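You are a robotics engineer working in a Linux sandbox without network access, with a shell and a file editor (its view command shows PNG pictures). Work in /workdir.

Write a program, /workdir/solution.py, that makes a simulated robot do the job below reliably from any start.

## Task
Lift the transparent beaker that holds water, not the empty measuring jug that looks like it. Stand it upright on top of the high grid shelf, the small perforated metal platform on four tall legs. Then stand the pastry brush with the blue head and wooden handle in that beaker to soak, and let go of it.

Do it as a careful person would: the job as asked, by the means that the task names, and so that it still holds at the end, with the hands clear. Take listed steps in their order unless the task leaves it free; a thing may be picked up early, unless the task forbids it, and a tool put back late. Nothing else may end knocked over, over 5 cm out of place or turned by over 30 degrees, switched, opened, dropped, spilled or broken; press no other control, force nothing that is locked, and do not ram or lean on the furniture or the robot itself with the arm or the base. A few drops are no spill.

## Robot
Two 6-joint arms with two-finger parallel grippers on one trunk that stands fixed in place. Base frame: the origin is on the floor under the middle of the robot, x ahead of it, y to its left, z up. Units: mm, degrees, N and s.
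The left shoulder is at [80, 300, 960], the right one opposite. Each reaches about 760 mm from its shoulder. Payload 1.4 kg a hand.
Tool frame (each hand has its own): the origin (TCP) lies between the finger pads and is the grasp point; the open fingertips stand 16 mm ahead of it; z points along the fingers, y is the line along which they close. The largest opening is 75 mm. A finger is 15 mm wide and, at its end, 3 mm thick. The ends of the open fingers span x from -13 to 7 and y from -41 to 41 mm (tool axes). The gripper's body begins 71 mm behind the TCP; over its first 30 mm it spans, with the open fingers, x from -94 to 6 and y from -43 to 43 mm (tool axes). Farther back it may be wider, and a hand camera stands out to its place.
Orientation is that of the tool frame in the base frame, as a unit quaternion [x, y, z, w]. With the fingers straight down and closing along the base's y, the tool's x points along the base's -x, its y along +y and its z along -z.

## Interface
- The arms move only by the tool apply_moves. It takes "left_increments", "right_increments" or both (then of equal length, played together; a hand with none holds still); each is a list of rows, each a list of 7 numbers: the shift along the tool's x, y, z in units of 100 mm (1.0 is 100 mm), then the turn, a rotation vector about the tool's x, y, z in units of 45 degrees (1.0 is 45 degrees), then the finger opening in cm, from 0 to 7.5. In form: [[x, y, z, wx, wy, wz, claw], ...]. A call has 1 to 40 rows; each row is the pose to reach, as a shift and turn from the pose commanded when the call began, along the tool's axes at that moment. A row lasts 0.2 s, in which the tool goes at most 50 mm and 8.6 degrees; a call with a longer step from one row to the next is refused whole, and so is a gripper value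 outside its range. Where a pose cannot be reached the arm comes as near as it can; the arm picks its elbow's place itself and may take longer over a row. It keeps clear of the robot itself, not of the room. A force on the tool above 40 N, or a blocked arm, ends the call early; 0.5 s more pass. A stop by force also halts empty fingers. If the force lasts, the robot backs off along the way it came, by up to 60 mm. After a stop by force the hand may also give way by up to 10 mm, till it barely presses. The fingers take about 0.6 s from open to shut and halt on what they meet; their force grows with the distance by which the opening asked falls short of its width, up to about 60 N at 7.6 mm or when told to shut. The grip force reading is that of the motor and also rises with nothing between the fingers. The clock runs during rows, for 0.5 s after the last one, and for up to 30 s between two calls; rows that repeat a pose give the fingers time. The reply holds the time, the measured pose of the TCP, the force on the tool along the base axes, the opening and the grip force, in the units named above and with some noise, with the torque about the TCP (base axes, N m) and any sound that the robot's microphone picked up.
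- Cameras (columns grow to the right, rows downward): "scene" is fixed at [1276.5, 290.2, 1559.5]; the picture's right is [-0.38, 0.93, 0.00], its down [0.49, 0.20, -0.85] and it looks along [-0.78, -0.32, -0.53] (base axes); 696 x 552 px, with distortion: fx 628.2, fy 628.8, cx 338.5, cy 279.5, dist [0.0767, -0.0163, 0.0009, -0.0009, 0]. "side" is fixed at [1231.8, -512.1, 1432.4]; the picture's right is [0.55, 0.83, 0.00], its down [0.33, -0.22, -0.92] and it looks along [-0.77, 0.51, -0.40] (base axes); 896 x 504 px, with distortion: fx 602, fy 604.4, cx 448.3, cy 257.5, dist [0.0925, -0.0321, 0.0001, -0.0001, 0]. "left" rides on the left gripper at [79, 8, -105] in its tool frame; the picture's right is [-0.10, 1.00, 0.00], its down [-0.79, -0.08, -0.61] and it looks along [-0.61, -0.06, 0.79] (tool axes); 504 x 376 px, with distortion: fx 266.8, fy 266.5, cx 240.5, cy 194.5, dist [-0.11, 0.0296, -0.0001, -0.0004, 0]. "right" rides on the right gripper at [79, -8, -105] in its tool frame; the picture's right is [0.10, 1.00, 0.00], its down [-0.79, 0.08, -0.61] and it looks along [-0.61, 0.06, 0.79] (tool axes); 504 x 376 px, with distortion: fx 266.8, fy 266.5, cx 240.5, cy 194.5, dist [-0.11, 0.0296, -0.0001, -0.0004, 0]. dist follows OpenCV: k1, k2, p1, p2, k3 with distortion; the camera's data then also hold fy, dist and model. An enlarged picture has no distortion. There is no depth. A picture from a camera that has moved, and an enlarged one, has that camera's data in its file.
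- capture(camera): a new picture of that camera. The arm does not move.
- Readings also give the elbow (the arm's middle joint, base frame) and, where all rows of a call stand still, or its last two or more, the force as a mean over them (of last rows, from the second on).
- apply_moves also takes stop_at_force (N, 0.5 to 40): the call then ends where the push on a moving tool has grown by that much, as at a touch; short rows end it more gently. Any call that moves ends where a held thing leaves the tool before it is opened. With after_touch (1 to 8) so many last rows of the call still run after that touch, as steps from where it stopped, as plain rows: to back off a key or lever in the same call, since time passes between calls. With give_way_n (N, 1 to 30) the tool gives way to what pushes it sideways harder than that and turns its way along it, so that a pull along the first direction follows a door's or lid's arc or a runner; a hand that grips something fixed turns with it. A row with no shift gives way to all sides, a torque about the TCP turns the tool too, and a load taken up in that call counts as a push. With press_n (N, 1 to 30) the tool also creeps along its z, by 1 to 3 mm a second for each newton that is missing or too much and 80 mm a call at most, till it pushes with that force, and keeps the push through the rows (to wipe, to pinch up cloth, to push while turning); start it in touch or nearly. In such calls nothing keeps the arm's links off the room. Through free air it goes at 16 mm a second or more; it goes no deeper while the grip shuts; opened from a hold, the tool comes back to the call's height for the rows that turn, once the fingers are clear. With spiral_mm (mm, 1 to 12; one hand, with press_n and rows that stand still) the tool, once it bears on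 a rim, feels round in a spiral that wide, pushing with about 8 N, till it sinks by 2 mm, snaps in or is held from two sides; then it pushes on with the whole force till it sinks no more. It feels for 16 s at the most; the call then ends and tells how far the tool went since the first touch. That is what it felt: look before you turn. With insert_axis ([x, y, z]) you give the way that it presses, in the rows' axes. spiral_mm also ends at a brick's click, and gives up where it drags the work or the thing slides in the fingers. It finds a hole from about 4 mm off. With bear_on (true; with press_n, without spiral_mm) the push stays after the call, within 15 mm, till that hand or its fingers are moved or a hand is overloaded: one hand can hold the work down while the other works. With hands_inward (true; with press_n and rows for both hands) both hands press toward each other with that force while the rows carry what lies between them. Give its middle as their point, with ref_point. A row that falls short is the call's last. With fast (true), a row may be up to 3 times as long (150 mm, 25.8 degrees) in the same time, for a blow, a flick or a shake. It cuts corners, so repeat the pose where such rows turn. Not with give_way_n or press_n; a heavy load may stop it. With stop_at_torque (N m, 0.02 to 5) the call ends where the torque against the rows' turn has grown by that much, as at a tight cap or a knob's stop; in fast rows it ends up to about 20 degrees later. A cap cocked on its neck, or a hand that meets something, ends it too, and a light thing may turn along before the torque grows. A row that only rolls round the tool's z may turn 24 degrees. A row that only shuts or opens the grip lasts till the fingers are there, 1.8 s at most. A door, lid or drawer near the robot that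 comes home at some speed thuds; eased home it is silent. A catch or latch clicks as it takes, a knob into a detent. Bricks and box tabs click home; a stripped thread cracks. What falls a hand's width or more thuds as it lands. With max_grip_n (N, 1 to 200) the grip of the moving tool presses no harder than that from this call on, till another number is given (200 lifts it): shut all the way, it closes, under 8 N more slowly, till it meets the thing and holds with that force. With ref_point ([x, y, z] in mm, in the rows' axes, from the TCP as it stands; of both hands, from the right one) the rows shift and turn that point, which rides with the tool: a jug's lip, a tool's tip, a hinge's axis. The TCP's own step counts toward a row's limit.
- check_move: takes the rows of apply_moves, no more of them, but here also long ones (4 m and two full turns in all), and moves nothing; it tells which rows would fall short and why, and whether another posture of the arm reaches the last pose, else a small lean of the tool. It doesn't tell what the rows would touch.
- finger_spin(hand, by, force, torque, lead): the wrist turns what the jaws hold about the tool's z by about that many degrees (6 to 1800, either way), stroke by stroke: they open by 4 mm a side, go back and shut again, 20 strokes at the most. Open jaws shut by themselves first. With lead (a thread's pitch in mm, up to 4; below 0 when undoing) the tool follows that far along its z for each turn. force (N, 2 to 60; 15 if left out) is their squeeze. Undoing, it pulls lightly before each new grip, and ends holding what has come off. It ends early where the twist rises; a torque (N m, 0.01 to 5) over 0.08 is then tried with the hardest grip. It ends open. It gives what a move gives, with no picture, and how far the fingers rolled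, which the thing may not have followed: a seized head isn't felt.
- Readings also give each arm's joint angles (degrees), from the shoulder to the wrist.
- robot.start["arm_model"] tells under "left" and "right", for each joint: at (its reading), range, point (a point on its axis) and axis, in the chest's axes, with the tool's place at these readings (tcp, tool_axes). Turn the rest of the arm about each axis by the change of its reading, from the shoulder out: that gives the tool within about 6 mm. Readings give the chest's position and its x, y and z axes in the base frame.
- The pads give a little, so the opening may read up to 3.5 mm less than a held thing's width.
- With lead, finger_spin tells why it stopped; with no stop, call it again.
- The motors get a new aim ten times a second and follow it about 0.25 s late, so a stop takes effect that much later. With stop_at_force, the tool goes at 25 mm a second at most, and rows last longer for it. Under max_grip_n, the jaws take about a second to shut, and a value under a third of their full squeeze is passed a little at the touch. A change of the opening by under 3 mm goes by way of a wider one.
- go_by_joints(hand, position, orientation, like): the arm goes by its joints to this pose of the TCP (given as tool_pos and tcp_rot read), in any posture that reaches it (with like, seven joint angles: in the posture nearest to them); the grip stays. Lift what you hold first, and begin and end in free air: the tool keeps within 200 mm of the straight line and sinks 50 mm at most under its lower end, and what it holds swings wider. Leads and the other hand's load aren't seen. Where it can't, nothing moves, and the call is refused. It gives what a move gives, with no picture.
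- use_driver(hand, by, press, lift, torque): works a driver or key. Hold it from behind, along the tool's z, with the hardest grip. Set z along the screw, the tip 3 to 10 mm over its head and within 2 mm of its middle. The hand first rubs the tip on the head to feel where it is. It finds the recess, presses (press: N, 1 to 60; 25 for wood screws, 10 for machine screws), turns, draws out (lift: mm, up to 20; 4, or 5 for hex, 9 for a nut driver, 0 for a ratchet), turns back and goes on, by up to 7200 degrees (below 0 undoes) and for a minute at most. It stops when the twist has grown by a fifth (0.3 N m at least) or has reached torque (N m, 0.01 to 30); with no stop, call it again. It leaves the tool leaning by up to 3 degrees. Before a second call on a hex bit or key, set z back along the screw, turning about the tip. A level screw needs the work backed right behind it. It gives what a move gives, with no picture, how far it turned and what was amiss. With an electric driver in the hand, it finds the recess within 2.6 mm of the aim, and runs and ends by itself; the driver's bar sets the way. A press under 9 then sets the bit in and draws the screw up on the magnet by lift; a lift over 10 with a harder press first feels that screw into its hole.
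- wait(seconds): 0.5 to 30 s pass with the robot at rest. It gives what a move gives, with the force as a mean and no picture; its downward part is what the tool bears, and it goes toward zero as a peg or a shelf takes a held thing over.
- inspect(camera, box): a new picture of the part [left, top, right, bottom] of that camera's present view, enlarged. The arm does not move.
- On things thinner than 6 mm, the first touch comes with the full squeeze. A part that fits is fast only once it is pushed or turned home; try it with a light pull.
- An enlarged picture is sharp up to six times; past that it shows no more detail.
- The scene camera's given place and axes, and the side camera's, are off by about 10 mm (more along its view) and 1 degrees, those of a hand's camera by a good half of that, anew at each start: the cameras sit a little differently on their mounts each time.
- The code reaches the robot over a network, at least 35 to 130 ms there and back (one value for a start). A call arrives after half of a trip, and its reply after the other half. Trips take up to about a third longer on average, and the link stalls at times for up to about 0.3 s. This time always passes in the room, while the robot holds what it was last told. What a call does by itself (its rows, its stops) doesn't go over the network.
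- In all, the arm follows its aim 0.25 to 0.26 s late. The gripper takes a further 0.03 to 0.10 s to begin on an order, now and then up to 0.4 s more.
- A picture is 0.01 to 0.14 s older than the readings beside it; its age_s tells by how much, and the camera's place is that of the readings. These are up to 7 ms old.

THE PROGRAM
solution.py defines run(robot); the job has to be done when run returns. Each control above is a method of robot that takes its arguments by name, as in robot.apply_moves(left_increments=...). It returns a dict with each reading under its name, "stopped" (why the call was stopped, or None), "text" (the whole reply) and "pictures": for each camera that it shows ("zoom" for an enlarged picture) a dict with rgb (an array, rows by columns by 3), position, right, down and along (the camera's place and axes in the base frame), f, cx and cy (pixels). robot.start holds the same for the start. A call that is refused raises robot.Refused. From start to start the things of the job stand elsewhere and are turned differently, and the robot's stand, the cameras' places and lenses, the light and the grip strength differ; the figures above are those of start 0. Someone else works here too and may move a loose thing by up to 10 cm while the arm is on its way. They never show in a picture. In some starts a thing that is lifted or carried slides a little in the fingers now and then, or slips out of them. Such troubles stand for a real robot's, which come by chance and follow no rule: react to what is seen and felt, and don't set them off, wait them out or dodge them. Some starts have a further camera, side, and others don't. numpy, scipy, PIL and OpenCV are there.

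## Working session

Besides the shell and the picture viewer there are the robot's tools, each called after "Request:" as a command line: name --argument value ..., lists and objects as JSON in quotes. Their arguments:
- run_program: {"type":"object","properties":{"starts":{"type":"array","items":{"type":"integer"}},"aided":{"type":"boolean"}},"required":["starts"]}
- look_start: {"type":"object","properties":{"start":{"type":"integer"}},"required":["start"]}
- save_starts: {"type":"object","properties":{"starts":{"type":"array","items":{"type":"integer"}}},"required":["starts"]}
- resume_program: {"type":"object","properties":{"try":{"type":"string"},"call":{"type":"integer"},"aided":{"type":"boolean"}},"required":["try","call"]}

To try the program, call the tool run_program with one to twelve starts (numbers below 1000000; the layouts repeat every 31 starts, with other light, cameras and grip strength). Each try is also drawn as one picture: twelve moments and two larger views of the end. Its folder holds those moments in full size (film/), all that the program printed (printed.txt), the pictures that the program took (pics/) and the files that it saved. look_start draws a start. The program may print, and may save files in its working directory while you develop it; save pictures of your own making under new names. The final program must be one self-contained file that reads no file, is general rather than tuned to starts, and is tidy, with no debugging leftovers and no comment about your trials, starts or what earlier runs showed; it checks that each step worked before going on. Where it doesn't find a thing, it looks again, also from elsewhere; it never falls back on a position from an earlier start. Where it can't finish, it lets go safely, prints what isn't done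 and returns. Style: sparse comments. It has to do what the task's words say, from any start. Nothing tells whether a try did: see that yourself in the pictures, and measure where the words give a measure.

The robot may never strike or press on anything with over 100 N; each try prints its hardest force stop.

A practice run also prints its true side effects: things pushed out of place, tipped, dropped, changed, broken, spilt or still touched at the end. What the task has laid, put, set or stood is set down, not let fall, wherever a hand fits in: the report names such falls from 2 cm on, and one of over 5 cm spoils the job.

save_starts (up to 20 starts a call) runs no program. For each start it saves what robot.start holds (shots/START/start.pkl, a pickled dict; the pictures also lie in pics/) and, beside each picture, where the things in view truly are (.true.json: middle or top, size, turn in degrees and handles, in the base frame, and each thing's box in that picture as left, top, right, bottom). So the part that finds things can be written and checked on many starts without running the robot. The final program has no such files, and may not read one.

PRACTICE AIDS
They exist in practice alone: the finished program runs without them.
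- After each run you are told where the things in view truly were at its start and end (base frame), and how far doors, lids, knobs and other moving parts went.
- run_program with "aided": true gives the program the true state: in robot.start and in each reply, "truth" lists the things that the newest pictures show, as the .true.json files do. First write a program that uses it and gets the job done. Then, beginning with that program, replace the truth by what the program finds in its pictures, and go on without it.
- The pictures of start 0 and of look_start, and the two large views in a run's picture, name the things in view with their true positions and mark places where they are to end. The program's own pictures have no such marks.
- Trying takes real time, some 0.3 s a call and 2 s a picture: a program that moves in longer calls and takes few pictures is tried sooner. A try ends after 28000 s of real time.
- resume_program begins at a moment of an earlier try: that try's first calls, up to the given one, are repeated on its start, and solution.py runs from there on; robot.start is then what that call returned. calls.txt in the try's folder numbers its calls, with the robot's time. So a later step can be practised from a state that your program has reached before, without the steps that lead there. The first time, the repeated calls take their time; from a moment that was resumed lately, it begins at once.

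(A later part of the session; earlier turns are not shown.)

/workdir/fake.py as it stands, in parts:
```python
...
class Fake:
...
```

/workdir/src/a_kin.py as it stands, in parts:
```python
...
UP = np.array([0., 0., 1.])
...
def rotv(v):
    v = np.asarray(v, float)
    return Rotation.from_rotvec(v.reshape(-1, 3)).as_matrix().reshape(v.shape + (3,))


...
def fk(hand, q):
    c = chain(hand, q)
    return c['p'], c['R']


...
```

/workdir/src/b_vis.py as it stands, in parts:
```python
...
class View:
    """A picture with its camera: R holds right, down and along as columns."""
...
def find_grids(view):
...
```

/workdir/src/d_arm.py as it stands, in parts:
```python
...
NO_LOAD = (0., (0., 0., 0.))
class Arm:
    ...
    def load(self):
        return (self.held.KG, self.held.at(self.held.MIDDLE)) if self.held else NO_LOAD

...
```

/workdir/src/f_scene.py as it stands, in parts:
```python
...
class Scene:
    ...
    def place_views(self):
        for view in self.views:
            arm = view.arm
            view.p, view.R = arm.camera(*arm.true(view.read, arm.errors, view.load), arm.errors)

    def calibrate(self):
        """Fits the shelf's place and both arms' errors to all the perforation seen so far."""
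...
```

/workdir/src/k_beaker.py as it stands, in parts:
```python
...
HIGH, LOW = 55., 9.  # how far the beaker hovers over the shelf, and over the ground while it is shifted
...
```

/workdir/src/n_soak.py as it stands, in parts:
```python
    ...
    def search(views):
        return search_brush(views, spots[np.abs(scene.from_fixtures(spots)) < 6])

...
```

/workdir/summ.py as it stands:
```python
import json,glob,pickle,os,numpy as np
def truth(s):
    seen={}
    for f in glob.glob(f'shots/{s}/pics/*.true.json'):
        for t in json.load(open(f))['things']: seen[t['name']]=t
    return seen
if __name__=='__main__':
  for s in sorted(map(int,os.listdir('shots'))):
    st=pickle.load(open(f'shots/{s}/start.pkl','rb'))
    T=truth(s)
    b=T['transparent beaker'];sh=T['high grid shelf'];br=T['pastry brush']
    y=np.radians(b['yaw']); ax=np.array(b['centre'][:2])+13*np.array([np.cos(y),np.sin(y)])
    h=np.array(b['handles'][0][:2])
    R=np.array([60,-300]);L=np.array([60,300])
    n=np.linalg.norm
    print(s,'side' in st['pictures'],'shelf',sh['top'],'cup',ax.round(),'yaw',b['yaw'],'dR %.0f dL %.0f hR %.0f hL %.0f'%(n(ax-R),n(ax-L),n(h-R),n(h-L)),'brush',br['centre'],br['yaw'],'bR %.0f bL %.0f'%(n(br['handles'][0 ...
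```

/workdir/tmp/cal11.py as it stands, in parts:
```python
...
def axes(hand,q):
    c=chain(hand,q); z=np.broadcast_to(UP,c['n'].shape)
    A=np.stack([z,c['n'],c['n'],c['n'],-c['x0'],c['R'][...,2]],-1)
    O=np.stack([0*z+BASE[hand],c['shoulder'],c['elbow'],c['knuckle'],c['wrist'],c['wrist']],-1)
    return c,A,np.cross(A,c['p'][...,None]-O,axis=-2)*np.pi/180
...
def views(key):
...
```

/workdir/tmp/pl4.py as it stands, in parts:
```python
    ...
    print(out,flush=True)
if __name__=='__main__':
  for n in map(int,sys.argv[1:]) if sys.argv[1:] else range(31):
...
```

View /workdir/runs/053_start95/film.png

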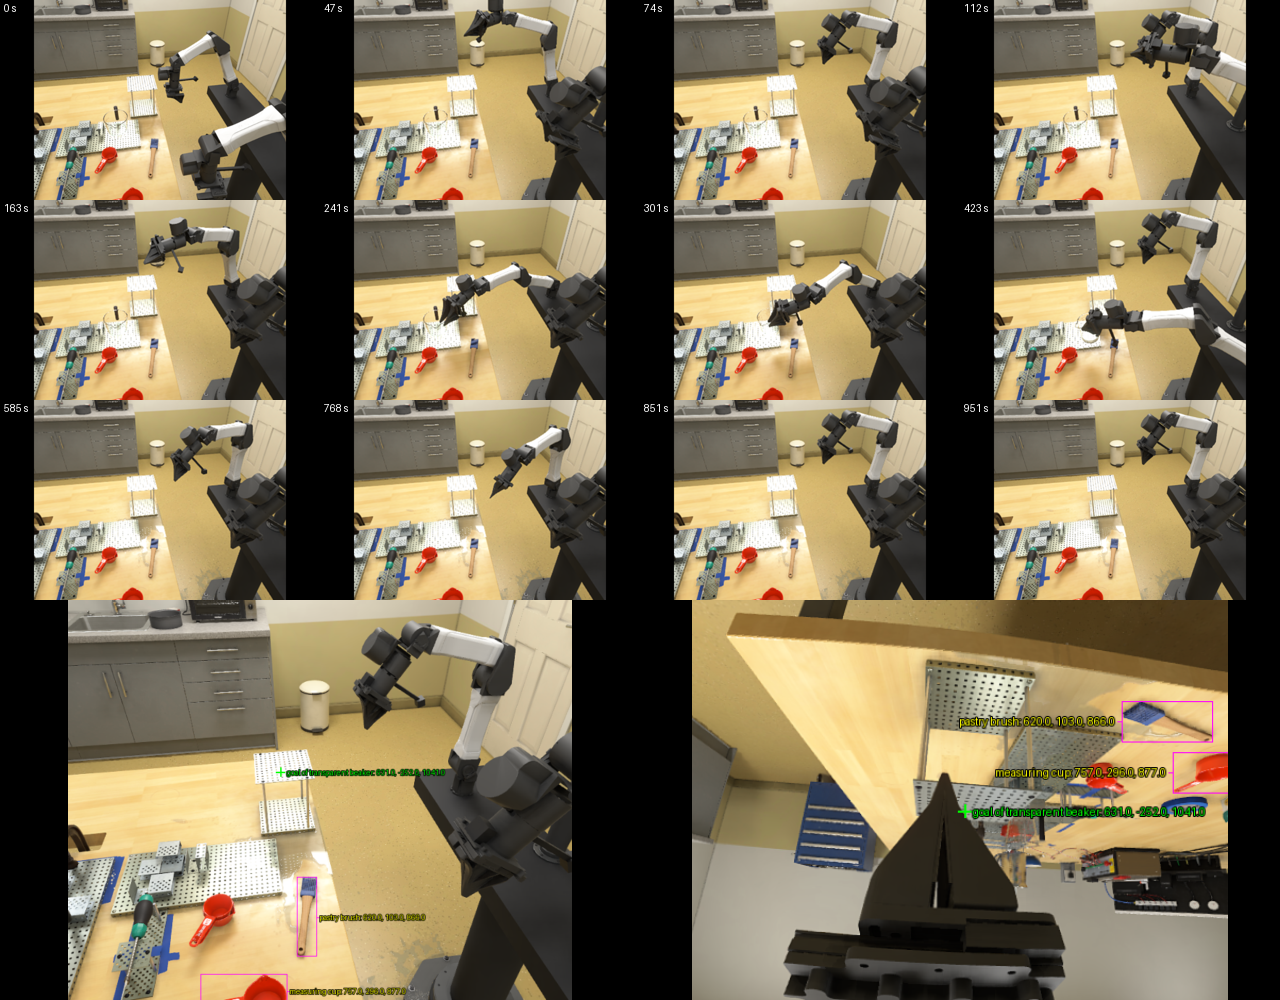

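View /workdir/runs/053_start149/film.png

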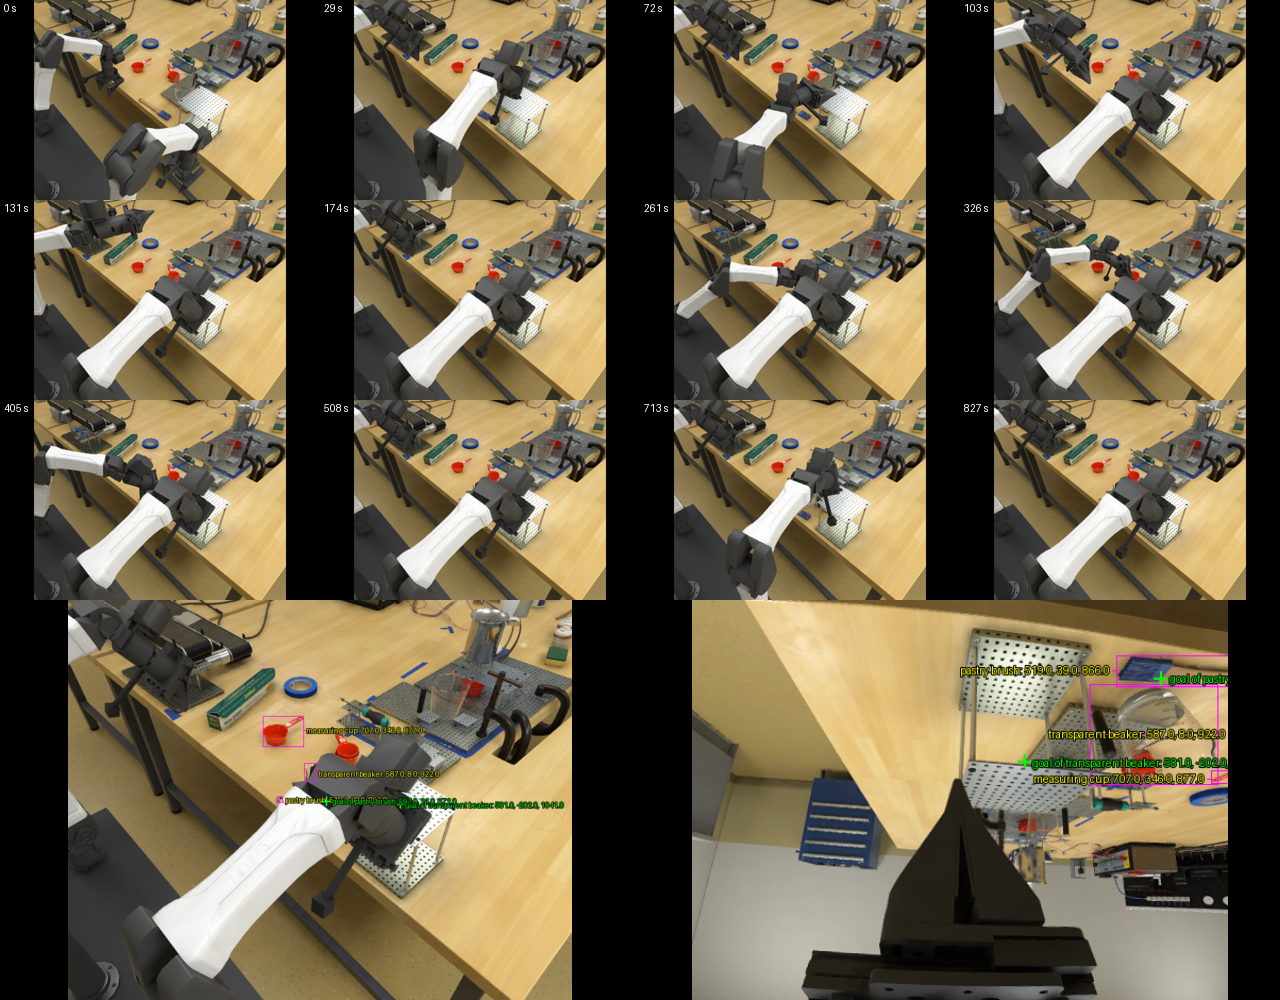

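```bash
cd /workdir; awk '$0 ~ /./' runs/053_start95/calls.txt | sed -n '255,300p' | cut -c1-140; ls runs/053_start95/pics | head -60 | tr '\n' ' '
```

```text
255 529.9 s capture
256 530.1 s check_move
257 535.9 s apply_moves
258 535.9 s check_move
259 538.5 s apply_moves
260 539.5 s wait
261 539.6 s capture
262 541.9 s apply_moves
263 541.9 s check_move
264 543.5 s apply_moves
265 545.7 s apply_moves
266 546.3 s check_move
267 551.0 s apply_moves
268 552.1 s wait
269 552.2 s capture
270 553.0 s check_move
271 557.4 s apply_moves
272 557.5 s check_move
273 561.6 s apply_moves
274 561.7 s check_move
275 564.2 s apply_moves
276 566.3 s apply_moves
277 566.4 s check_move
278 571.4 s apply_moves
279 571.5 s check_move
280 576.7 s apply_moves
281 578.9 s apply_moves
282 580.0 s wait
283 580.0 s capture
284 580.7 s check_move
285 584.7 s apply_moves
286 584.8 s check_move
287 588.9 s apply_moves
288 589.1 s check_move
289 596.1 s apply_moves
290 596.2 s check_move
291 599.2 s apply_moves
292 600.2 s wait
293 600.3 s capture
294 601.6 s check_move
295 605.2 s apply_moves
296 605.2 s check_move
297 611.8 s apply_moves
298 612.1 s check_move
299 617.2 s apply_moves
300 618.3 s wait
000_left.json 000_left.png 000_right.json 000_right.png 000_scene.json 000_scene.png 000_side.json 000_side.png 011_right.json 011_right.png 019_right.json 019_right.png 033_right.json 033_right.png 057_left.json 057_left.png 073_left.json 073_left.png 080_left.json 080_left.png 097_right.json 097_right.png 112_left.json 112_left.png 125_right.json 125_right.png 138_right.json 138_right.png 167_right.json 167_right.png 186_right.json 186_right.png 200_left.json 200_left.png 210_left.json 210_left.png 218_left.json 218_left.png 240_left.json 240_left.png 268_right.json 268_right.png 285_left.json 285_left.png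 297_right.json 297_right.png 303_right.json 303_right.png 311_right.json 311_right.png 326_right.json 326_right.png 337_left.json 337_left.png 346_right.json 346_right.png 354_left.json 354_left.png 365_right.json 365_right.png 
```

```bash
cd /workdir && cat > tmp/plate1.py <<'EOF'
import sys,glob,pickle; sys.path.insert(0,'.')
import numpy as np
np.set_printoptions(suppress=True,precision=0,linewidth=200)
for f in sorted(glob.glob('runs/04[45]_start*/views.pkl')+glob.glob('runs/053_start*/views.pkl')):
    d=pickle.load(open(f,'rb')); print(f.split('/')[1],d['shelf'][0],d['plate'][0][:2],d['plate'][1][:2],round(np.degrees(np.arctan2(d['shelf'][1][1,0],d['shelf'][1][0,0])),1))
EOF
python tmp/plate1.py; python - <<'EOF'
from PIL import Image
import glob
fs=['/workdir/runs/053_start95/pics/%s_right.png'%k for k in ('297','303','311','326')]
ims=[Image.open(f) for f in fs]
W,H=ims[0].size
m=Image.new('RGB',(2*W,2*H))
for i,im in enumerate(ims): m.paste(im,((i%2)*W,(i//2)*H))
m=m.resize((3*W,3*H)); m.save('/workdir/tmp/m.png')
EOF
```

```text
044_start63 [ 582. -253. 1041.] [ 36. 101.] [280. 296.] 0.2
044_start64 [ 629. -253. 1042.] [35. 97.] [267. 294.] -0.2
044_start70 [ 632. -201. 1040.] [36. 99.] [281. 295.] 0.4
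044_start80 [ 632. -203. 1040.] [36. 99.] [280. 294.] 0.2
044_start83 [ 581. -251. 1040.] [ 37. 100.] [294. 296.] 0.1
044_start88 [ 580. -203. 1041.] [37. 99.] [293. 293.] -0.1
044_start91 [ 582. -202. 1041.] [ 36. 100.] [282. 295.] 0.2
044_start92 [ 583. -205. 1039.] [37. 98.] [299. 294.] 0.3
045_start101 [ 633. -203. 1040.] [36. 99.] [254. 295.] 0.4
045_start102 [ 582. -153. 1041.] [ 37. 101.] [332. 295.] 0.1
045_start109 [ 582. -254. 1040.] [ 36. 100.] [279. 295.] 0.3
045_start118 [ 581. -204. 1039.] [ 36. 100.] [302. 293.] 0.1
045_start119 [ 581. -204. 1039.] [35. 99.] [291. 294.] -0.3
045_start123 [ 582. -206. 1039.] [35. 98.] [291. 294.] 0.1
045_start94 [ 582. -252. 1040.] [ 36. 100.] [292. 294.] 0.1
045_start95 [ 630. -253. 1040.] [35. 98.] [291. 295.] -0.1
053_start101 [ 632. -202. 1040.] [ 36. 100.] [292. 295.] 0.4
053_start125 [ 581. -254. 1039.] [ 36. 101.] [293. 296.] 0.1
053_start129 [ 581. -252. 1040.] [ 36. 100.] [267. 295.] 0.1
053_start142 [ 632. -203. 1040.] [37. 98.] [280. 293.] 0.3
053_start149 [ 580. -204. 1041.] [37. 97.] [306. 294.] 0.1
053_start95 [ 629. -253. 1040.] [ 37. 101.] [281. 294.] -0.1
```

View /workdir/tmp/m.png

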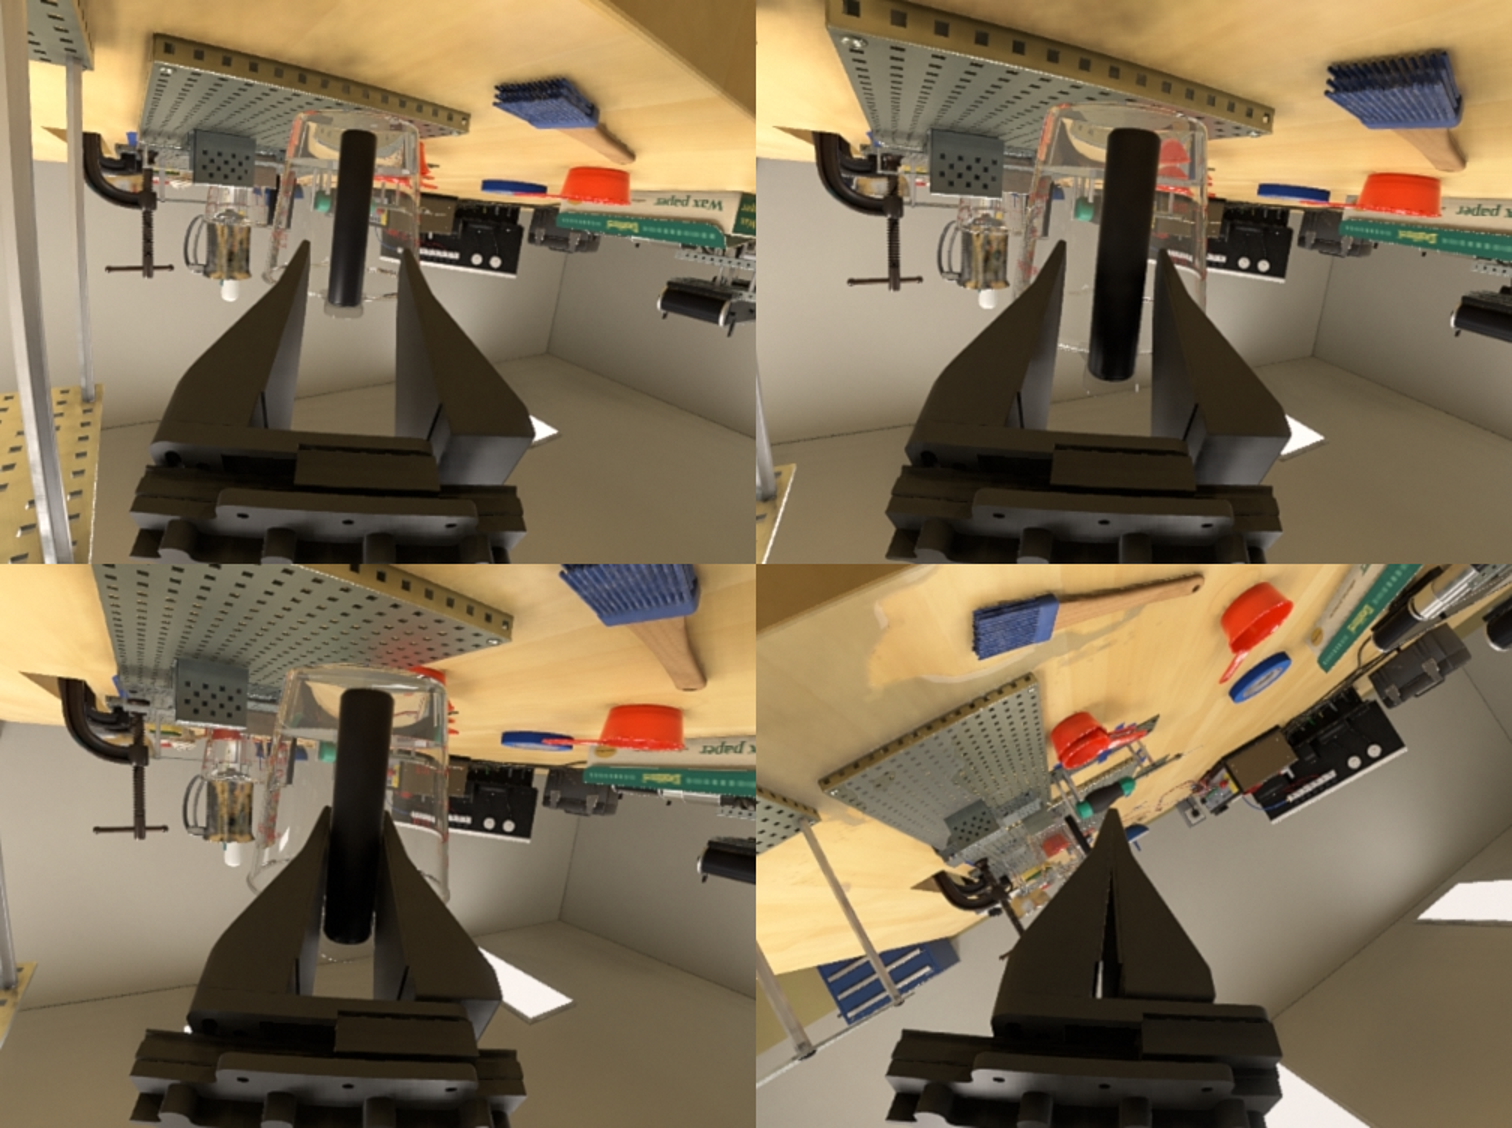

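```bash
cd /workdir && grep -l "left the tool" runs/*/printed.txt | tr '\n' ' '; echo; for f in $(grep -l "left the tool" runs/0[0-4]*/printed.txt | grep -v '04[5-9]'); do echo "== $f"; grep -B4 "left the tool" $f | cut -c1-150 | tail -5; done | head -90; echo; head -40 runs/053_start101/printed.txt | grep -v sight | cut -c1-130
```

```text
runs/013_start29/printed.txt runs/014_start29/printed.txt runs/015_start0/printed.txt runs/016_start2/printed.txt runs/017_start29/printed.txt runs/018_start18/printed.txt runs/018_start23/printed.txt runs/020_start12/printed.txt runs/020_start2/printed.txt runs/021_start28/printed.txt runs/026_start18/printed.txt runs/026_start8/printed.txt runs/027_start18/printed.txt runs/028_start1/printed.txt runs/028_start18/printed.txt runs/028_start25/printed.txt runs/028_start8/printed.txt runs/030_start16/printed.txt runs/030_start2/printed.txt runs/030_start29/printed.txt runs/030_start30/printed.txt runs/032_start32/printed.txt runs/032_start33/printed.txt runs/032_start57/printed.txt runs/040_start39/printed.txt runs/044_start63/printed.txt runs/044_start64/printed.txt runs/044_start91/printed.txt runs/044_start92/printed.txt runs/045_start101/printed.txt runs/045_start95/printed.txt runs/046_start95/printed.txt runs/047_start95/printed.txt runs/052_start95/printed.txt runs/053_start101/printed.txt runs/053_start125/printed.txt runs/053_start95/printed.txt 
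== runs/013_start29/printed.txt
    self.send(np.array(aims))
    ~~~~~~~~~^^^^^^^^^^^^^^^^
  File "solution.py", line 543, in send
    raise Trouble(f'the {self.hand} arm was stopped: {self.stopped}')
<run_path>.Trouble: the right arm was stopped: stopped in row 13 (right hand): the held thing left the tool; the commanded pose is now the measured on
== runs/014_start29/printed.txt
pitch 25 42 az 320.0 -1 score 14.078137941204623 [29.4 51.3 54.1  9.5 -3.  -5.4]
    rest error [-0.3  0.5 -2.5] settled [ 0.   0.1 -0.3]
    line [ 2.  -0.6  2.7] settled [-0.4  0.3  0.1]
    shut [691.0, -31.0, 928.0] 158.0 1 [872.0, 984.0] [679.0, -26.0, 877.0] tcp [655.8  21.1 975.9] open 7.5 F [-3.  -1.9  0. ] trim [ 0.1 -0.3  0.   
    !! the right arm was stopped: stopped in row 15 (right hand): the held thing left the tool; the commanded pose is now the measured one
== runs/015_start0/printed.txt
    find -4.0 0 [783.0, -72.0, 877.0] 
plan right 34.0 [-86.5   0.   70. ] 25 0 9.6 9.6 [ 631.7 -252.8 1041.5] 5
    shut -4.0 0 [783.0, -72.0, 877.0] tcp [692.9 -67.  940.7] open 17.3
    raised -4.0 1 [778.0, -73.0, 911.0] thinks [772.9 -74.6 905. ] open 17.3 trim [ 0.  -0.2  0.4 -0.2  0.  -0.1]
the right arm was stopped: stopped in row 17 (right hand): the held thing left the tool; the commanded pose is now the measured one
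== runs/016_start2/printed.txt
    find 59.0 0 [702.0, -50.0, 877.0] 
plan right 24.0 [ 25.5  47.5 102.5] 25 -28 6.5 6.5 [ 629.9 -253.1 1041.1] 40
    shut 55.0 3 [701.0, -49.0, 879.0] tcp [675.6  -5.9 977.5] open 8.5
    raised 67.0 4 [690.0, -46.0, 880.0] thinks [691.9 -54.7 905.4] open 2.0 trim [ 0.   0.2 -0.2  1.7  0.1  0.1]
the right arm was stopped: stopped in row 14 (right hand): the held thing left the tool; the commanded pose is now the measured one
== runs/017_start29/printed.txt
    step 160.0 2 [672.0, -28.0, 906.0] thinks [671.3 -31.8 907.2] open 6.8 trim [-0.  -0.4  0.2 -0.1  0.  -0. ]
    step 160.0 2 [671.0, -28.0, 921.0] thinks [669.4 -31.8 921.9] open 6.8 trim [-0.  -0.4  0.2 -0.1  0.  -0. ]
    step 160.0 2 [668.0, -30.0, 930.0] thinks [666.1 -33.8 931. ] open 6.8 trim [-0.  -0.4  0.2 -0.1  0.  -0. ]
    step -140.0 0 [651.0, 47.0, 877.0] thinks [672.7 -32.7 956.7] open 0.0 trim [-0.  -0.4  0.2 -0.1  0.  -0. ]
the right arm was stopped: stopped in row 1 (right hand): the held thing left the tool; the commanded pose is now the measured one
== runs/018_start18/printed.txt
plan right 24.0 [ 38.4  37.9 102.5] pitch 25 6.5 6.1 [ 631.9 -203.7 1039.6] 70
    sight ev 0.53 handle 0.00/0.00 moved [-0.4 -1.7  0.1] tilt 0
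    sight ev 0.44 handle 0.00/0.00 moved [-2.9  2.7  0.1] tilt 0
    shut 87.0 1 [699.0, 10.0, 877.0]  open 7.1
the right arm was stopped: stopped in row 15 (right hand): the held thing left the tool; the commanded pose is now the measured one
== runs/018_start23/printed.txt
plan right 24.0 [-45.9 -27.8 107.2] pitch 17 4.2 3.4 [ 629.7 -252.1 1041.1] -110
    sight ev 0.69 handle 0.42/0.60 moved [0.1 1.5 0.6] tilt 0
    sight ev 1.06 handle 0.91/0.95 moved [3.3 0.9 3.5] tilt 0
    shut -91.0 1 [762.0, -85.0, 877.0]  open 6.8
the right arm was stopped: stopped in row 14 (right hand): the held thing left the tool; the commanded pose is now the measured one
== runs/020_start12/printed.txt
pick left place 160.0 pitch 80.0 lean 18.0 twist 0.0 score -5.0
    #26 left sightb [0.71] moved [3.7 7.5 0.5] [-0. -0. -1.] err [ 4.  5. -1.] axis 0 
    #27 left sightb [0.85] moved [0.4 2.  0.3] [0. 0. 0.] err [ 4.  7. -1.] axis 0 
    down 11.9 
the left arm was stopped: stopped in row 3 (left hand): the held thing left the tool; the commanded pose is now the measured one
== runs/020_start2/printed.txt
    sight ev 0.42 handle 0.00/0.00 moved [ 0.2 -0.3  1.2] tilt 0
    shut  open right 3.4
    raised  open right 3.6
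    sight ev 0.59 handle 0.00/0.00 moved [ 7.8  6.9 -3.9] tilt 1
the right arm was stopped: stopped in row 7 (right hand): the held thing left the tool; the commanded pose is now the measured one
== runs/021_start28/printed.txt
pick left place 105.0 pitch 54.0 lean -12.0 twist 15.0 score -2.7
    #26 left sightb [1.22] moved [-0.6 -1.1  0.4] [ 0. -0. -1.] err [-0. -3.  1.] axis 1 
    #27 left sightb [1.24] moved [-2.  -0.9  0. ] [-0.  0.  1.] err [-2. -4.  1.] axis 1 
    down 7.0 
the left arm was stopped: stopped in row 7 (left hand): the held thing left the tool; the commanded pose is now the measured one
== runs/026_start18/printed.txt
    down [ 1.1  1.3 11.8 12. ] q [-18.  54.  52.  42. -33.  41.] trim [ 0.1  0.1 -0.2  0.2  0.   0. ] 
    shut  open left 23.7
    #26 right sightb [1.29] moved [ 0.8  0.1 -4.5] [-2.  0. -0.] err [-4.  1. -0.] axis 0 
handover [165.4  -5.2   0. ] z [-0.1  1.  -0. ] y [0. 0. 1.] at [ 542.1   67.  1029.8] score -0.6
the left arm was stopped: stopped in row 13 (left hand): the held thing left the tool; the commanded pose is now the measured one
== runs/026_start8/printed.txt
    sight ev 0.68 handle 0.73/0.90 moved [-1.5  2.1 -0.1] tilt 0
    shut  open right 6.5
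    raised  open right 6.7
    sight ev 0.50 handle 0.75/0.90 moved [-0.3  3.9 -1.7] tilt 0
the right arm was stopped: stopped in row 28 (right hand): the held thing left the tool; the commanded pose is now the measured one
== runs/027_start18/printed.txt
{'stopped': 'stopped in row 13 (left hand): the held thing left the tool; the commanded pose is now the measured one', 'text': "time: 585.2\nleft_tool
== runs/028_start1/printed.txt
    #30 left sightb [1.51] moved [-1.6 -1.8 -0.2] [ 0. -0. -2.] err [-4.  1.  2.] axis 4 
    #31 left sightb [1.29] moved [-0.4 -0.9  0.6] [ 0.  0. -0.] err [-4.  1.  3.] axis 4 
    down [-0.4 -0.3  8.4  8.5] q [-18.  44.  68.  55. -29.  58.] trim [ 0.1  0.2 -0.2  0.1 -0.   0. ] 
    shut  open left 20.0
the left arm was stopped: stopped in row 9 (left hand): the held thing left the tool; the commanded pose is now the measured one
== runs/028_start18/printed.txt
    #43 left sightb [0.97] moved [-0.4  6.  -0.2] [ 0. -0.  3.] err [-4. -2.  5.] axis 6 
    #44 left sightb [1.13] moved [-0.2 -0.5 -1.2] [ 0.  0. -1.] err [-4. -3.  4.] axis 6 
    down [ 1.5  2.8 13.7 15.1] q [-18.  54.  55.  36. -39.  39.] trim [-0.1  0.   0.3  1.2 -0.2 -0.2] 
    shut  open left 19.4
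the left arm was stopped: stopped in row 15 (left hand): the held thing left the tool; the commanded pose is now the measured one
== runs/028_start25/printed.txt
    sight ev 1.30 handle 0.69/0.70 moved [1.5 3.8 0.5] tilt 0
    sight ev 1.18 handle 1.00/1.00 moved [ 1.  -3.7  1.4] tilt 0
    shut  open left 6.1

off [0. 0. 0.] 7
    found seen [718.9 -22.4 875. ] 174 views 9 
plan right 24.0 [ 35.6 -40.  108.6] pitch 15 3.3 2.5 [706.9 -37.4 871. ] 144
    shut  open right 5.7
    raised  open right 3.7
   !! t=261  was [ 26.3  48.5  62.6 -12.2  10.6  -6.9] from [ 26.2  47.2  61.7 -14.9  10.4  -7.6] to [ 33.5  53.8  48.9  -6.2 -26.
the right arm was stopped: stopped in row 22 (right hand): the held thing left the tool; the commanded pose is now the measured on
    found seen [711.8 -40.2 874.6] -166 views 14 
plan right 24.0 [ -8.2 -53.  107.2] pitch 17 4.2 3.5 [711.8 -40.2 870.6] -151
    shut  open right 5.1
    raised  open right 5.1
    #16 hang [0.58] moved [ 6.2  1.8 -3.6] tilt 3 turn 1 at [ -7. -51. 112.]
    hover  open right 5.1
    borne  open right 5.0
   !! t=460  was [ 30.   35.3  69.6 -12.1 -15.4 -23. ] from [ 30.3  35.   69.1 -12.2 -16.2 -23.7] to [ 35.2  28.8  85.8 -19.2 -25.
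the right arm was stopped: stopped in row 32 (right hand): the arm was blocked (hand on something outside); the commanded pose is 
    found seen [709.7 -38.7 874.1] -149 views 19 
plan right 24.0 [-21.6 -49.1 107.2] pitch 17 4.2 4.1 [709.7 -38.7 870.1] -134
    shut  open right 7.0
    raised  open right 6.9
    #21 hang [0.76] moved [8.2 4.2 0.7] tilt 4 turn -2 at [-18. -48. 108.]
    hover  open right 6.9
    borne  open right 6.3
    found seen [701.6 -40.8 875.6] -132 views 24 
plan left 24.0 [ 43.2 -28.8 110. ] pitch 12 1.4 0.4 [713.6 -10.8 871.6] -87
    shut  open left 2.5
    shut  open left 5.1
    raised  open left 5.3
    #26 hang [0.46] moved [ 3.6 -4.  -1.8] tilt 3 turn 1 at [ 44. -30. 110.]
    hover  open left 5.3
    borne  open left 4.9
    found seen [711.1 -10.3 875.1] -82 views 29 
```

```bash
cd /workdir && cat > tmp/plate2.py <<'EOF'
import sys,glob,pickle; sys.path.insert(0,'.')
from fake import *
for f in sys.argv[1:]:
    d=pickle.load(open(f'runs/{f}/views.pkl','rb')); sp,sR=d['shelf']; out=[]
    for i,pic in enumerate(d['views'][:14]):
        v=View(pic)
        for g in find_grids(v):
            h=(v.p+(g.spot+g.points@g.axes.T)@v.R.T-sp)@sR
            if abs(h[:,2].mean()+168)<30 and h[:,1].mean()>90: out.append(f'{i}:{len(h)} rms{g.rms:.2f} z{h[:,2].mean()+168:.0f} {h[:,:2].min(0).round()}{h[:,:2].max(0).round()}')
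    print(f); print('   '+'\n   '.join(out))
EOF
python tmp/plate2.py 053_start149 053_start129 053_start95
```

```text
053_start149
   1:81 rms0.47 z6 [ 39. 108.][268. 223.]
   1:53 rms0.32 z-18 [226. 203.][353. 292.]
   2:49 rms0.19 z-17 [177. 210.][291. 299.]
   3:104 rms0.24 z1 [  7. -67.][286. 162.]
   10:104 rms0.37 z0 [ 43. 100.][209. 291.]
   13:139 rms0.45 z1 [ 71. 107.][274. 260.]
053_start129
   2:45 rms0.18 z-1 [ 46. 108.][135. 235.]
   4:100 rms0.25 z-1 [ 43. 109.][259. 287.]
   6:92 rms0.42 z-1 [ 31. 110.][323. 300.]
   7:71 rms0.28 z0 [ 43. 107.][209. 259.]
   11:90 rms0.24 z0 [ 45. 118.][274. 283.]
   12:86 rms0.44 z0 [ 44. 145.][222. 285.]
   13:70 rms0.38 z0 [-6. 17.][ 96. 284.]
053_start95
   0:62 rms0.13 z-0 [ 43. 108.][157. 286.]
   4:131 rms0.29 z-1 [ 56. 106.][285. 284.]
   5:50 rms0.35 z12 [ 92. 108.][219. 223.]
   6:105 rms0.34 z-0 [ 83. 109.][363. 287.]
   7:147 rms0.20 z-0 [ 31. 108.][260. 286.]
   11:81 rms0.37 z1 [ 33. 106.][237. 284.]
   12:50 rms1.05 z-1 [ 44. 105.][183. 258.]
```

```bash
cd /workdir && cat > tmp/plate3.py <<'EOF'
import sys,glob,pickle; sys.path.insert(0,'.')
from fake import *
def replay(f,N,show=True):
    d=pickle.load(open(f'runs/{f}/views.pkl','rb')); sc=Scene(Fake(0))
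    for pic in d['views']:
        for arm in sc.arms:
            if arm.hand==pic['hand'] and not hasattr(arm,'set'):
                p,R=pic['tool']; x=d['errors'][sc.arms.index(arm)]; v=View(pic)
                arm.lens=v; v.p,v.R=R.T@(v.p-p)-x[11:14],rotv(np.radians(x[14:17])).T@R.T@v.R; arm.set=1
    for i,pic in enumerate(d['views'][:N]):
        v=View(pic); v.arm=sc.arms[pic['hand']=='right']; v.read=pic['read']; v.load=NO_LOAD; v.opening=pic['opening']
        v.grids=[g for g in find_grids(v) if g.rms<.35]; sc.views.append(v); sc.place_views()
        if v.grids: sc.calibrate()
        if show: print(i,[len(g.points) for g in v.grids],sc.shelf and sc.shelf.p,sc.plate and (sc.plate[0][:2],sc.plate[1][:2]))
    return sc
if __name__=='__main__': replay(sys.argv[1],int(sys.argv[2]))
EOF
python tmp/plate3.py 053_start149 12; for f in runs/030_start{16,2,29,30} runs/032_start{32,33,57} runs/040_start39 runs/044_start{63,64,91,92} runs/053_start125; do echo "== $f"; grep -E "^plan|^pick|^handover|left the tool|taken" $f/printed.txt | cut -c1-62 | grep -B1 "left the tool" | grep -v '^--' | sed 's/stopped: stopped//' | tr '\n' '|'; echo; done
```

```text
0 [104, 143] [ 581.6 -207.4 1038.9] None
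1 [127, 144, 53] [ 581.  -207.3 1039.7] None
2 [49] [ 573.7 -204.3 1046.9] (array([171.3, 215.2]), array([293.4, 312. ]))
3 [104] [ 573.5 -205.9 1046.1] (array([ 42.7, 104.9]), array([296.2, 311. ]))
4 [142] [ 577.7 -205.5 1040.8] (array([ 38.1, 104.3]), array([293.4, 169.2]))
5 [126, 144] [ 579.  -204.6 1040.8] (array([ 38.2, 104.4]), array([293.5, 169.3]))
6 [144] [ 579.9 -205.3 1040.5] (array([ 38.2, 104.3]), array([293.4, 169.2]))
7 [47, 144] [ 579.7 -205.2 1041.3] (array([ 38.2, 104.4]), array([293.5, 169.3]))
8 [] [ 579.7 -205.2 1041.3] (array([ 38.2, 104.4]), array([293.5, 169.3]))
9 [104] [ 579.8 -205.3 1041.1] (array([ 38.2, 104.4]), array([293.5, 169.3]))
10 [] [ 579.8 -205.3 1041.1] (array([ 38.2, 104.4]), array([293.5, 169.3]))
11 [] [ 579.8 -205.3 1041.1] (array([ 38.2, 104.4]), array([293.5, 169.3]))
== runs/030_start16

== runs/030_start2

== runs/030_start29

== runs/030_start30

== runs/032_start32

== runs/032_start33

== runs/032_start57

== runs/040_start39

== runs/044_start63

== runs/044_start64

== runs/044_start91

== runs/044_start92

== runs/053_start125
```

```bash
cd /workdir && python - <<'EOF'
import glob,re
for f in sorted(glob.glob('runs/0[3-5]*/printed.txt')):
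    L=open(f).read().split('\n'); ctx='';ev=[]; sub=''
    for l in L:
        if l.startswith('plan'): w=l.split(); ctx='beaker %s %s'%(w[1],'handle' if w[2]=='34.0' else 'rim')+(' HIGH' if re.search(r'10[34]\d\.',l) else ' low'); sub=''; ev.append(ctx[7:].replace('left ','').replace('right ',''))
        elif l.startswith('pick'): ctx='brush pick'; sub=''; ev.append('pick')
        elif l.startswith('handover'): ev.append('pass')
        elif 'left the tool' in l: ev.append('**LOST**')
        elif 'not held well' in l: ev.append('*slid*')
        elif 'hang' in l:
            t=int(re.search(r'tilt (\d+)',l).group(1))
            if t>11: ev.append('*tilt%d*'%t)
    if f.split('/')[1][:3] in('030','032','040','044','045','053'): print(f.split('/')[1],', '.join(ev))
EOF
```

```text
030_start16 handle low, handle HIGH, pick, pick, **LOST**, pick, pick, **LOST**, pick, pass
030_start2 rim low, **LOST**, rim low, **LOST**, handle HIGH, pick, pick, pick, **LOST**, pick, pick, pick, pick, pick, pick, pass, **LOST**, pick, **LOST**, pick, pass
030_start21 handle low
030_start23 rim low, handle HIGH, pick, pass
030_start25 rim low, rim low, handle HIGH, pick, pass
030_start26 rim low, rim low, handle HIGH, *slid*, handle HIGH, pick, pick, pass
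030_start29 rim low, rim low, **LOST**, handle HIGH, pick, pick, pick, **LOST**, pick, pick, pick, pick, pick, pick, pick, pass
030_start30 rim low, rim low, rim low, rim low, rim low, rim low, handle HIGH, pick, pick, pick, **LOST**, pick, passTraceback (most recent call last):
  File "<stdin>", line 11, in <module>
AttributeError: 'NoneType' object has no attribute 'group'
```

```bash
cd /workdir && cat > tmp/events.py <<'EOF'
import glob,re,sys
for f in sorted(glob.glob('runs/0[3-9]*/printed.txt')):
    if f.split('/')[1][:3] not in sys.argv[1:]: continue
    L=open(f).read().split('\n'); ev=[]
    for l in L:
        if l.startswith('plan'): w=l.split(); ev.append(('H' if w[2]=='34.0' else 'rim')+('-UP' if re.search(r'10[34]\d\.',l) else ''))
        elif l.startswith('pick'): ev.append('pick')
        elif l.startswith('handover'): ev.append('pass')
        elif 'left the tool' in l: ev.append('**LOST**')
        elif 'not held well' in l: ev.append('*slid*')
        elif 'blocked' in l: ev.append('*blocked*')
        elif ' hang ' in l:
            t=int(re.search(r'tilt (\d+)',l).group(1))
            if t>11: ev.append('*tilt%d*'%t)
    print(f.split('/')[1],' '.join(ev))
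EOF
python tmp/events.py 031 032 033 034 035 036 037 038 039 040 041 042 043 044 045 053; grep -B7 -A3 'left the tool' runs/053_start125/printed.txt runs/044_start{63,91,92}/printed.txt -h | cut -c1-140 | grep -v 'sight'
```

```text
031_start0 
032_start32 rim **LOST**
032_start33 rim H-UP pick **LOST**
032_start39 rim *blocked*
032_start47 H H-UP pick pass
032_start49 rim H-UP pick pass
032_start52 H H-UP pick pass
032_start57 rim **LOST**
032_start61 rim rim *blocked*
033_start61 *blocked*
034_start61 
035_start61 
036_start39 *blocked*
037_start39 *blocked*
038_start39 *blocked*
039_start39 *blocked*
040_start33 rim H-UP pick pick
040_start39 rim *blocked* rim *blocked* rim rim *blocked* rim *blocked* rim *blocked* rim rim-UP **LOST** rim-UP pick **LOST** pick pass
040_start61 rim rim rim rim H-UP pick pick pass
041_start39 
042_start39 *blocked*
043_start39 
044_start63 rim rim rim **LOST** rim-UP pick pick **LOST** pick pass
044_start64 rim **LOST** rim rim H-UP *slid* H-UP
044_start70 rim *blocked* rim *blocked* rim *blocked* rim *blocked* rim *blocked* rim *blocked* rim rim rim *blocked* rim *blocked* rim-UP *blocked* rim-UP pick pass
044_start80 rim rim H-UP pick pass
044_start83 H H-UP pick pick pass
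044_start88 rim H-UP *slid* H-UP *slid* H-UP pick pick pass
044_start91 rim rim H-UP pick **LOST** pick pass
044_start92 rim rim rim H-UP pick pick pick pass pick **LOST** **LOST** pick pass
045_start101 rim rim rim rim H-UP **LOST**
045_start102 rim H-UP pick pass
045_start109 H H-UP pick pick pass
045_start118 rim rim H-UP pick pass
045_start119 rim H-UP *tilt25* *slid* H-UP pick pass
045_start123 rim rim rim rim H-UP pick pick pick pick pass
045_start94 rim rim H-UP pick pass
045_start95 rim H-UP **LOST**
053_start101 rim **LOST** rim *blocked* rim rim H H-UP pick pass
053_start125 rim rim **LOST** rim rim H-UP *tilt17* *slid* H-UP *tilt22* pick pass
053_start129 rim H-UP pick pick pass
053_start142 rim rim H-UP pick pick pass
053_start149 rim
053_start95 rim rim H-UP **LOST**
    found seen [ 666.  -101.9  876.2] 140 views 14 
plan left 24.0 [ 31.7 -43.3 107.2] pitch 17 4.1 3.5 [666.  -56.9 872.2] 110
    shut  open left 5.6
    raised  open left 5.7
   !! t=395  was [-34.6  64.   32.3  16.5  30.9 -21.5] from [-34.6  63.3  30.6  14.   31.2 -22.5] to [-23.2  60.4  37.5   7.3  -9.1  -8.2] 3
the left arm was stopped: stopped in row 25 (left hand): the held thing left the tool; the commanded pose is now the measured one
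    found seen [666.2 -70.5 876.5] 122 views 21 
plan left 24.0 [-29.8  44.6 107.2] pitch 17 4.2 3.8 [666.2 -55.5 872.5] 77
--
    found seen [666.4 -59.6 877.1] 103 views 18 
plan left 24.0 [-45.9  27.8 107.2] pitch 17 4.2 3.5 [666.4   0.4 873.1] 43
    shut  open left 6.1
    raised  open left 5.8
   !! t=522  was [-27.5  49.8  60.4   0.1 -22.7   9.2] from [-27.2  47.6  59.5  -2.3 -23.3  10.3] to [-16.7  59.3  35.9  27.5 -60.7  33.9] 3
the left arm was stopped: stopped in row 17 (left hand): the held thing left the tool; the commanded pose is now the measured one
    found seen [672.8 -28.8 875. ] 66 views 23 
plan right 24.0 [ 35.9  40.6 100.1] pitch 30 6.3 6.3 [ 581.8 -253.4 1040.8] 50
--
    foundb [546.2  43.3 868.6] 103 views 37  
pick left place 122.0 pitch 57.0 lean 0.0 twist 0.0 score 0.0
    down [ 0.9  1.3 10.1 10.5] q [-20.  57.  46.  60. -28.  50.] trim [ 0.1 -0.1 -1.   0.7 -0.1  0.3] 
    shut  open left 16.0
   !! t=999  was [-20.1  56.   47.4  59.1 -28.4  50. ] from [-20.2  56.4  46.7  59.6 -28.3  50.2] to [-19.7  49.2  42.3  70.3 -27.5  48.7] 2
the left arm was stopped: stopped in row 13 (left hand): the held thing left the tool; the commanded pose is now the measured one
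    foundb [544.7  48.2 864.7] 102 views 42  
pick left place 122.0 pitch 57.0 lean 0.0 twist 0.0 score 0.0
--
    foundb [579.  185.6 867.3] -104 views 28  
pick left place 122.0 pitch 54.0 lean 0.0 twist 30.0 score -1.4
    down [ 0.4  1.2 10.7 11.5] q [ -7.  56.  48.  61. -35.  66.] trim [ 0.  -1.   0.9 -1.  -0.1  0.1] 
    shut  open left 12.9
   !! t=791  was [ -7.4  54.6  48.5  61.4 -35.   65.5] from [ -7.5  55.8  48.7  60.7 -34.5  65.8] to [ -7.8  49.9  42.4  72.4 -34.3  65.3] 2
the left arm was stopped: stopped in row 8 (left hand): the held thing left the tool; the commanded pose is now the measured one
    foundb [568.1 189.3 866.7] -93 views 33  
pick left place 122.0 pitch 51.0 lean 0.0 twist 15.0 score -0.7
--
    #55 right final [-0.65, -0.6, -0.75, -0.75] moved [-16.1   5.6  43.4] [-64. -29. -30.]  [21.3 19.7  8. ]
    foundb [683.7   8.1 877.9] -24 views 59  
pick right place 75.0 pitch 42.0 lean 12.0 twist 30.0 score -12.3
    down [13.7 26.1 26.2 38.7] q [ 30.  61.  44.  22. -10.  28.] trim [-0.1  0.2 -0.8  0.5  0.1  0.2] 
   !! t=1691  was [ 29.8  60.6  44.3  21.9 -10.5  27.7] from [ 29.7  62.7  43.4  22.2 -10.   27.9] to [ 29.7  62.7  43.4  22.2 -10.   27.9] 
the right arm was stopped: stopped in row 1 (right hand): the held thing left the tool; the commanded pose is now the measured one
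   !! stray right read [ 37.3  11.6  54.5  37.5 -38.4 -22.9] want [ 37.2   8.3  59.1  33.6 -38.4 -22.7]
the right arm is off its way
   !! t=1742  was [ 37.2  11.4  54.6  37.4 -38.4 -23. ] from [ 37.3  11.6  54.5  37.5 -38.4 -22.9] to [ 49.9  38.4  48.9  62.1 -62.5 -20.3] 
the right arm was stopped: stopped in row 16 (right hand): the held thing left the tool; the commanded pose is now the measured one
    foundb [505.6  27.5 865.2] -89 views 66  
pick left place 122.0 pitch 57.0 lean 0.0 twist 15.0 score -0.3
```

```bash
cd /workdir && python - <<'EOF'
import glob,re,sys
for f in sorted(glob.glob('runs/0[12]*/printed.txt')):
    if int(f.split('/')[1][:3])<15: continue
    L=open(f).read().split('\n'); ev=[]
    for l in L:
        if l.startswith('plan'): w=l.split(); ev.append(('H' if w[2]=='34.0' else 'rim')+('-UP' if re.search(r'10[34]\d\.',l) else ''))
        elif l.startswith('pick'): ev.append('pick')
        elif l.startswith('handover'): ev.append('pass')
        elif 'left the tool' in l: ev.append('**LOST**')
        elif 'not held well' in l: ev.append('*slid*')
    if ev: print(f.split('/')[1][:3]+'/'+f.split('/')[1][9:],' '.join(ev[:9]),end=' ; ')
EOF
cat > tmp/lossh.py <<'EOF'
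import sys; sys.path.insert(0,'.')
from fake import *
for n,h,q0,q1 in (('053_95','right',[25.,22.5,79.2,13.9,-8.4,4.1],[24.9,19.,69.9,20.4,-10.9,5.1]),):
    print(n,fk(h,np.array(q0))[0],fk(h,np.array(q1))[0])
import re
for f in ('045_start95','045_start101','046_start95','047_start95','052_start95'):
    for l in open(f'runs/{f}/printed.txt'):
        if l.startswith('   !! t='):
            v=[np.array(x.split(),float) for x in re.findall(r'\[([-\d\. ]+)\]',l)]
            print(f,fk('right',v[0])[0],fk('right',v[3])[0])
EOF
echo; python tmp/lossh.py
```

```text
015/0 H-UP **LOST** H-UP ; 015/28 H-UP ; 015/3 H-UP ; 015/5 H-UP ; 016/16 rim-UP ; 016/18 rim rim rim-UP ; 016/2 rim rim-UP **LOST** ; 016/21 rim-UP ; 016/26 rim-UP ; 016/9 rim rim-UP ; 017/0 H-UP ; 017/2 rim rim-UP ; 017/29 rim-UP **LOST** rim-UP ; 018/0 H-UP ; 018/18 rim rim-UP **LOST** rim-UP ; 018/2 rim rim-UP ; 018/23 rim-UP rim-UP rim-UP **LOST** rim-UP ; 018/29 rim-UP ; 018/8 rim-UP ; 019/0 H-UP pick pass ; 019/19 H-UP pick pick pass ; 019/22 H-UP pick ; 019/3 H-UP *slid* H-UP pick pick ; 020/12 H-UP pick pick **LOST** pick pass ; 020/14 H-UP pick pick pick pass ; 020/2 rim **LOST** rim-UP **LOST** ; 020/20 rim-UP pick pass ; 020/21 rim-UP pick pick ; 020/22 H-UP pick pass ; 020/28 H-UP pick ; 020/9 rim rim-UP pick pass ; 021/28 H-UP pick pick pick **LOST** pick pick pick pick ; 026/12 H-UP pick pick pass ; 026/18 rim rim-UP pick pass **LOST** ; 026/2 rim *slid* rim H-UP pick pass ; 026/24 H-UP pick pass ; 026/28 H-UP pick pass ; 026/8 rim-UP *slid* rim **LOST** rim-UP pick pass ; 027/18 **LOST** ; 028/1 rim rim-UP pick **LOST** pick **LOST** pick pick pass ; 028/16 H H-UP pick pick pick ; 028/18 rim rim **LOST** rim rim H-UP pick **LOST** pick ; 028/20 rim rim H-UP pick pass ; 028/21 H H-UP pick pick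 pick pick pick pick pass ; 028/25 rim **LOST** rim H-UP *slid* H-UP *slid* H-UP *slid* ; 028/8 rim-UP pick **LOST** pick pass ; 028/9 rim H-UP pick pass ; 
053_95 [ 585.5  -78.4 1070. ] [ 579.8  -89.2 1154.2]
045_start95 [664.9 -97.9 975.9] [ 673.8  -68.6 1040.1]
045_start101 [ 620.5  -18.2 1088.6] [ 616.4  -63.  1168.8]
```

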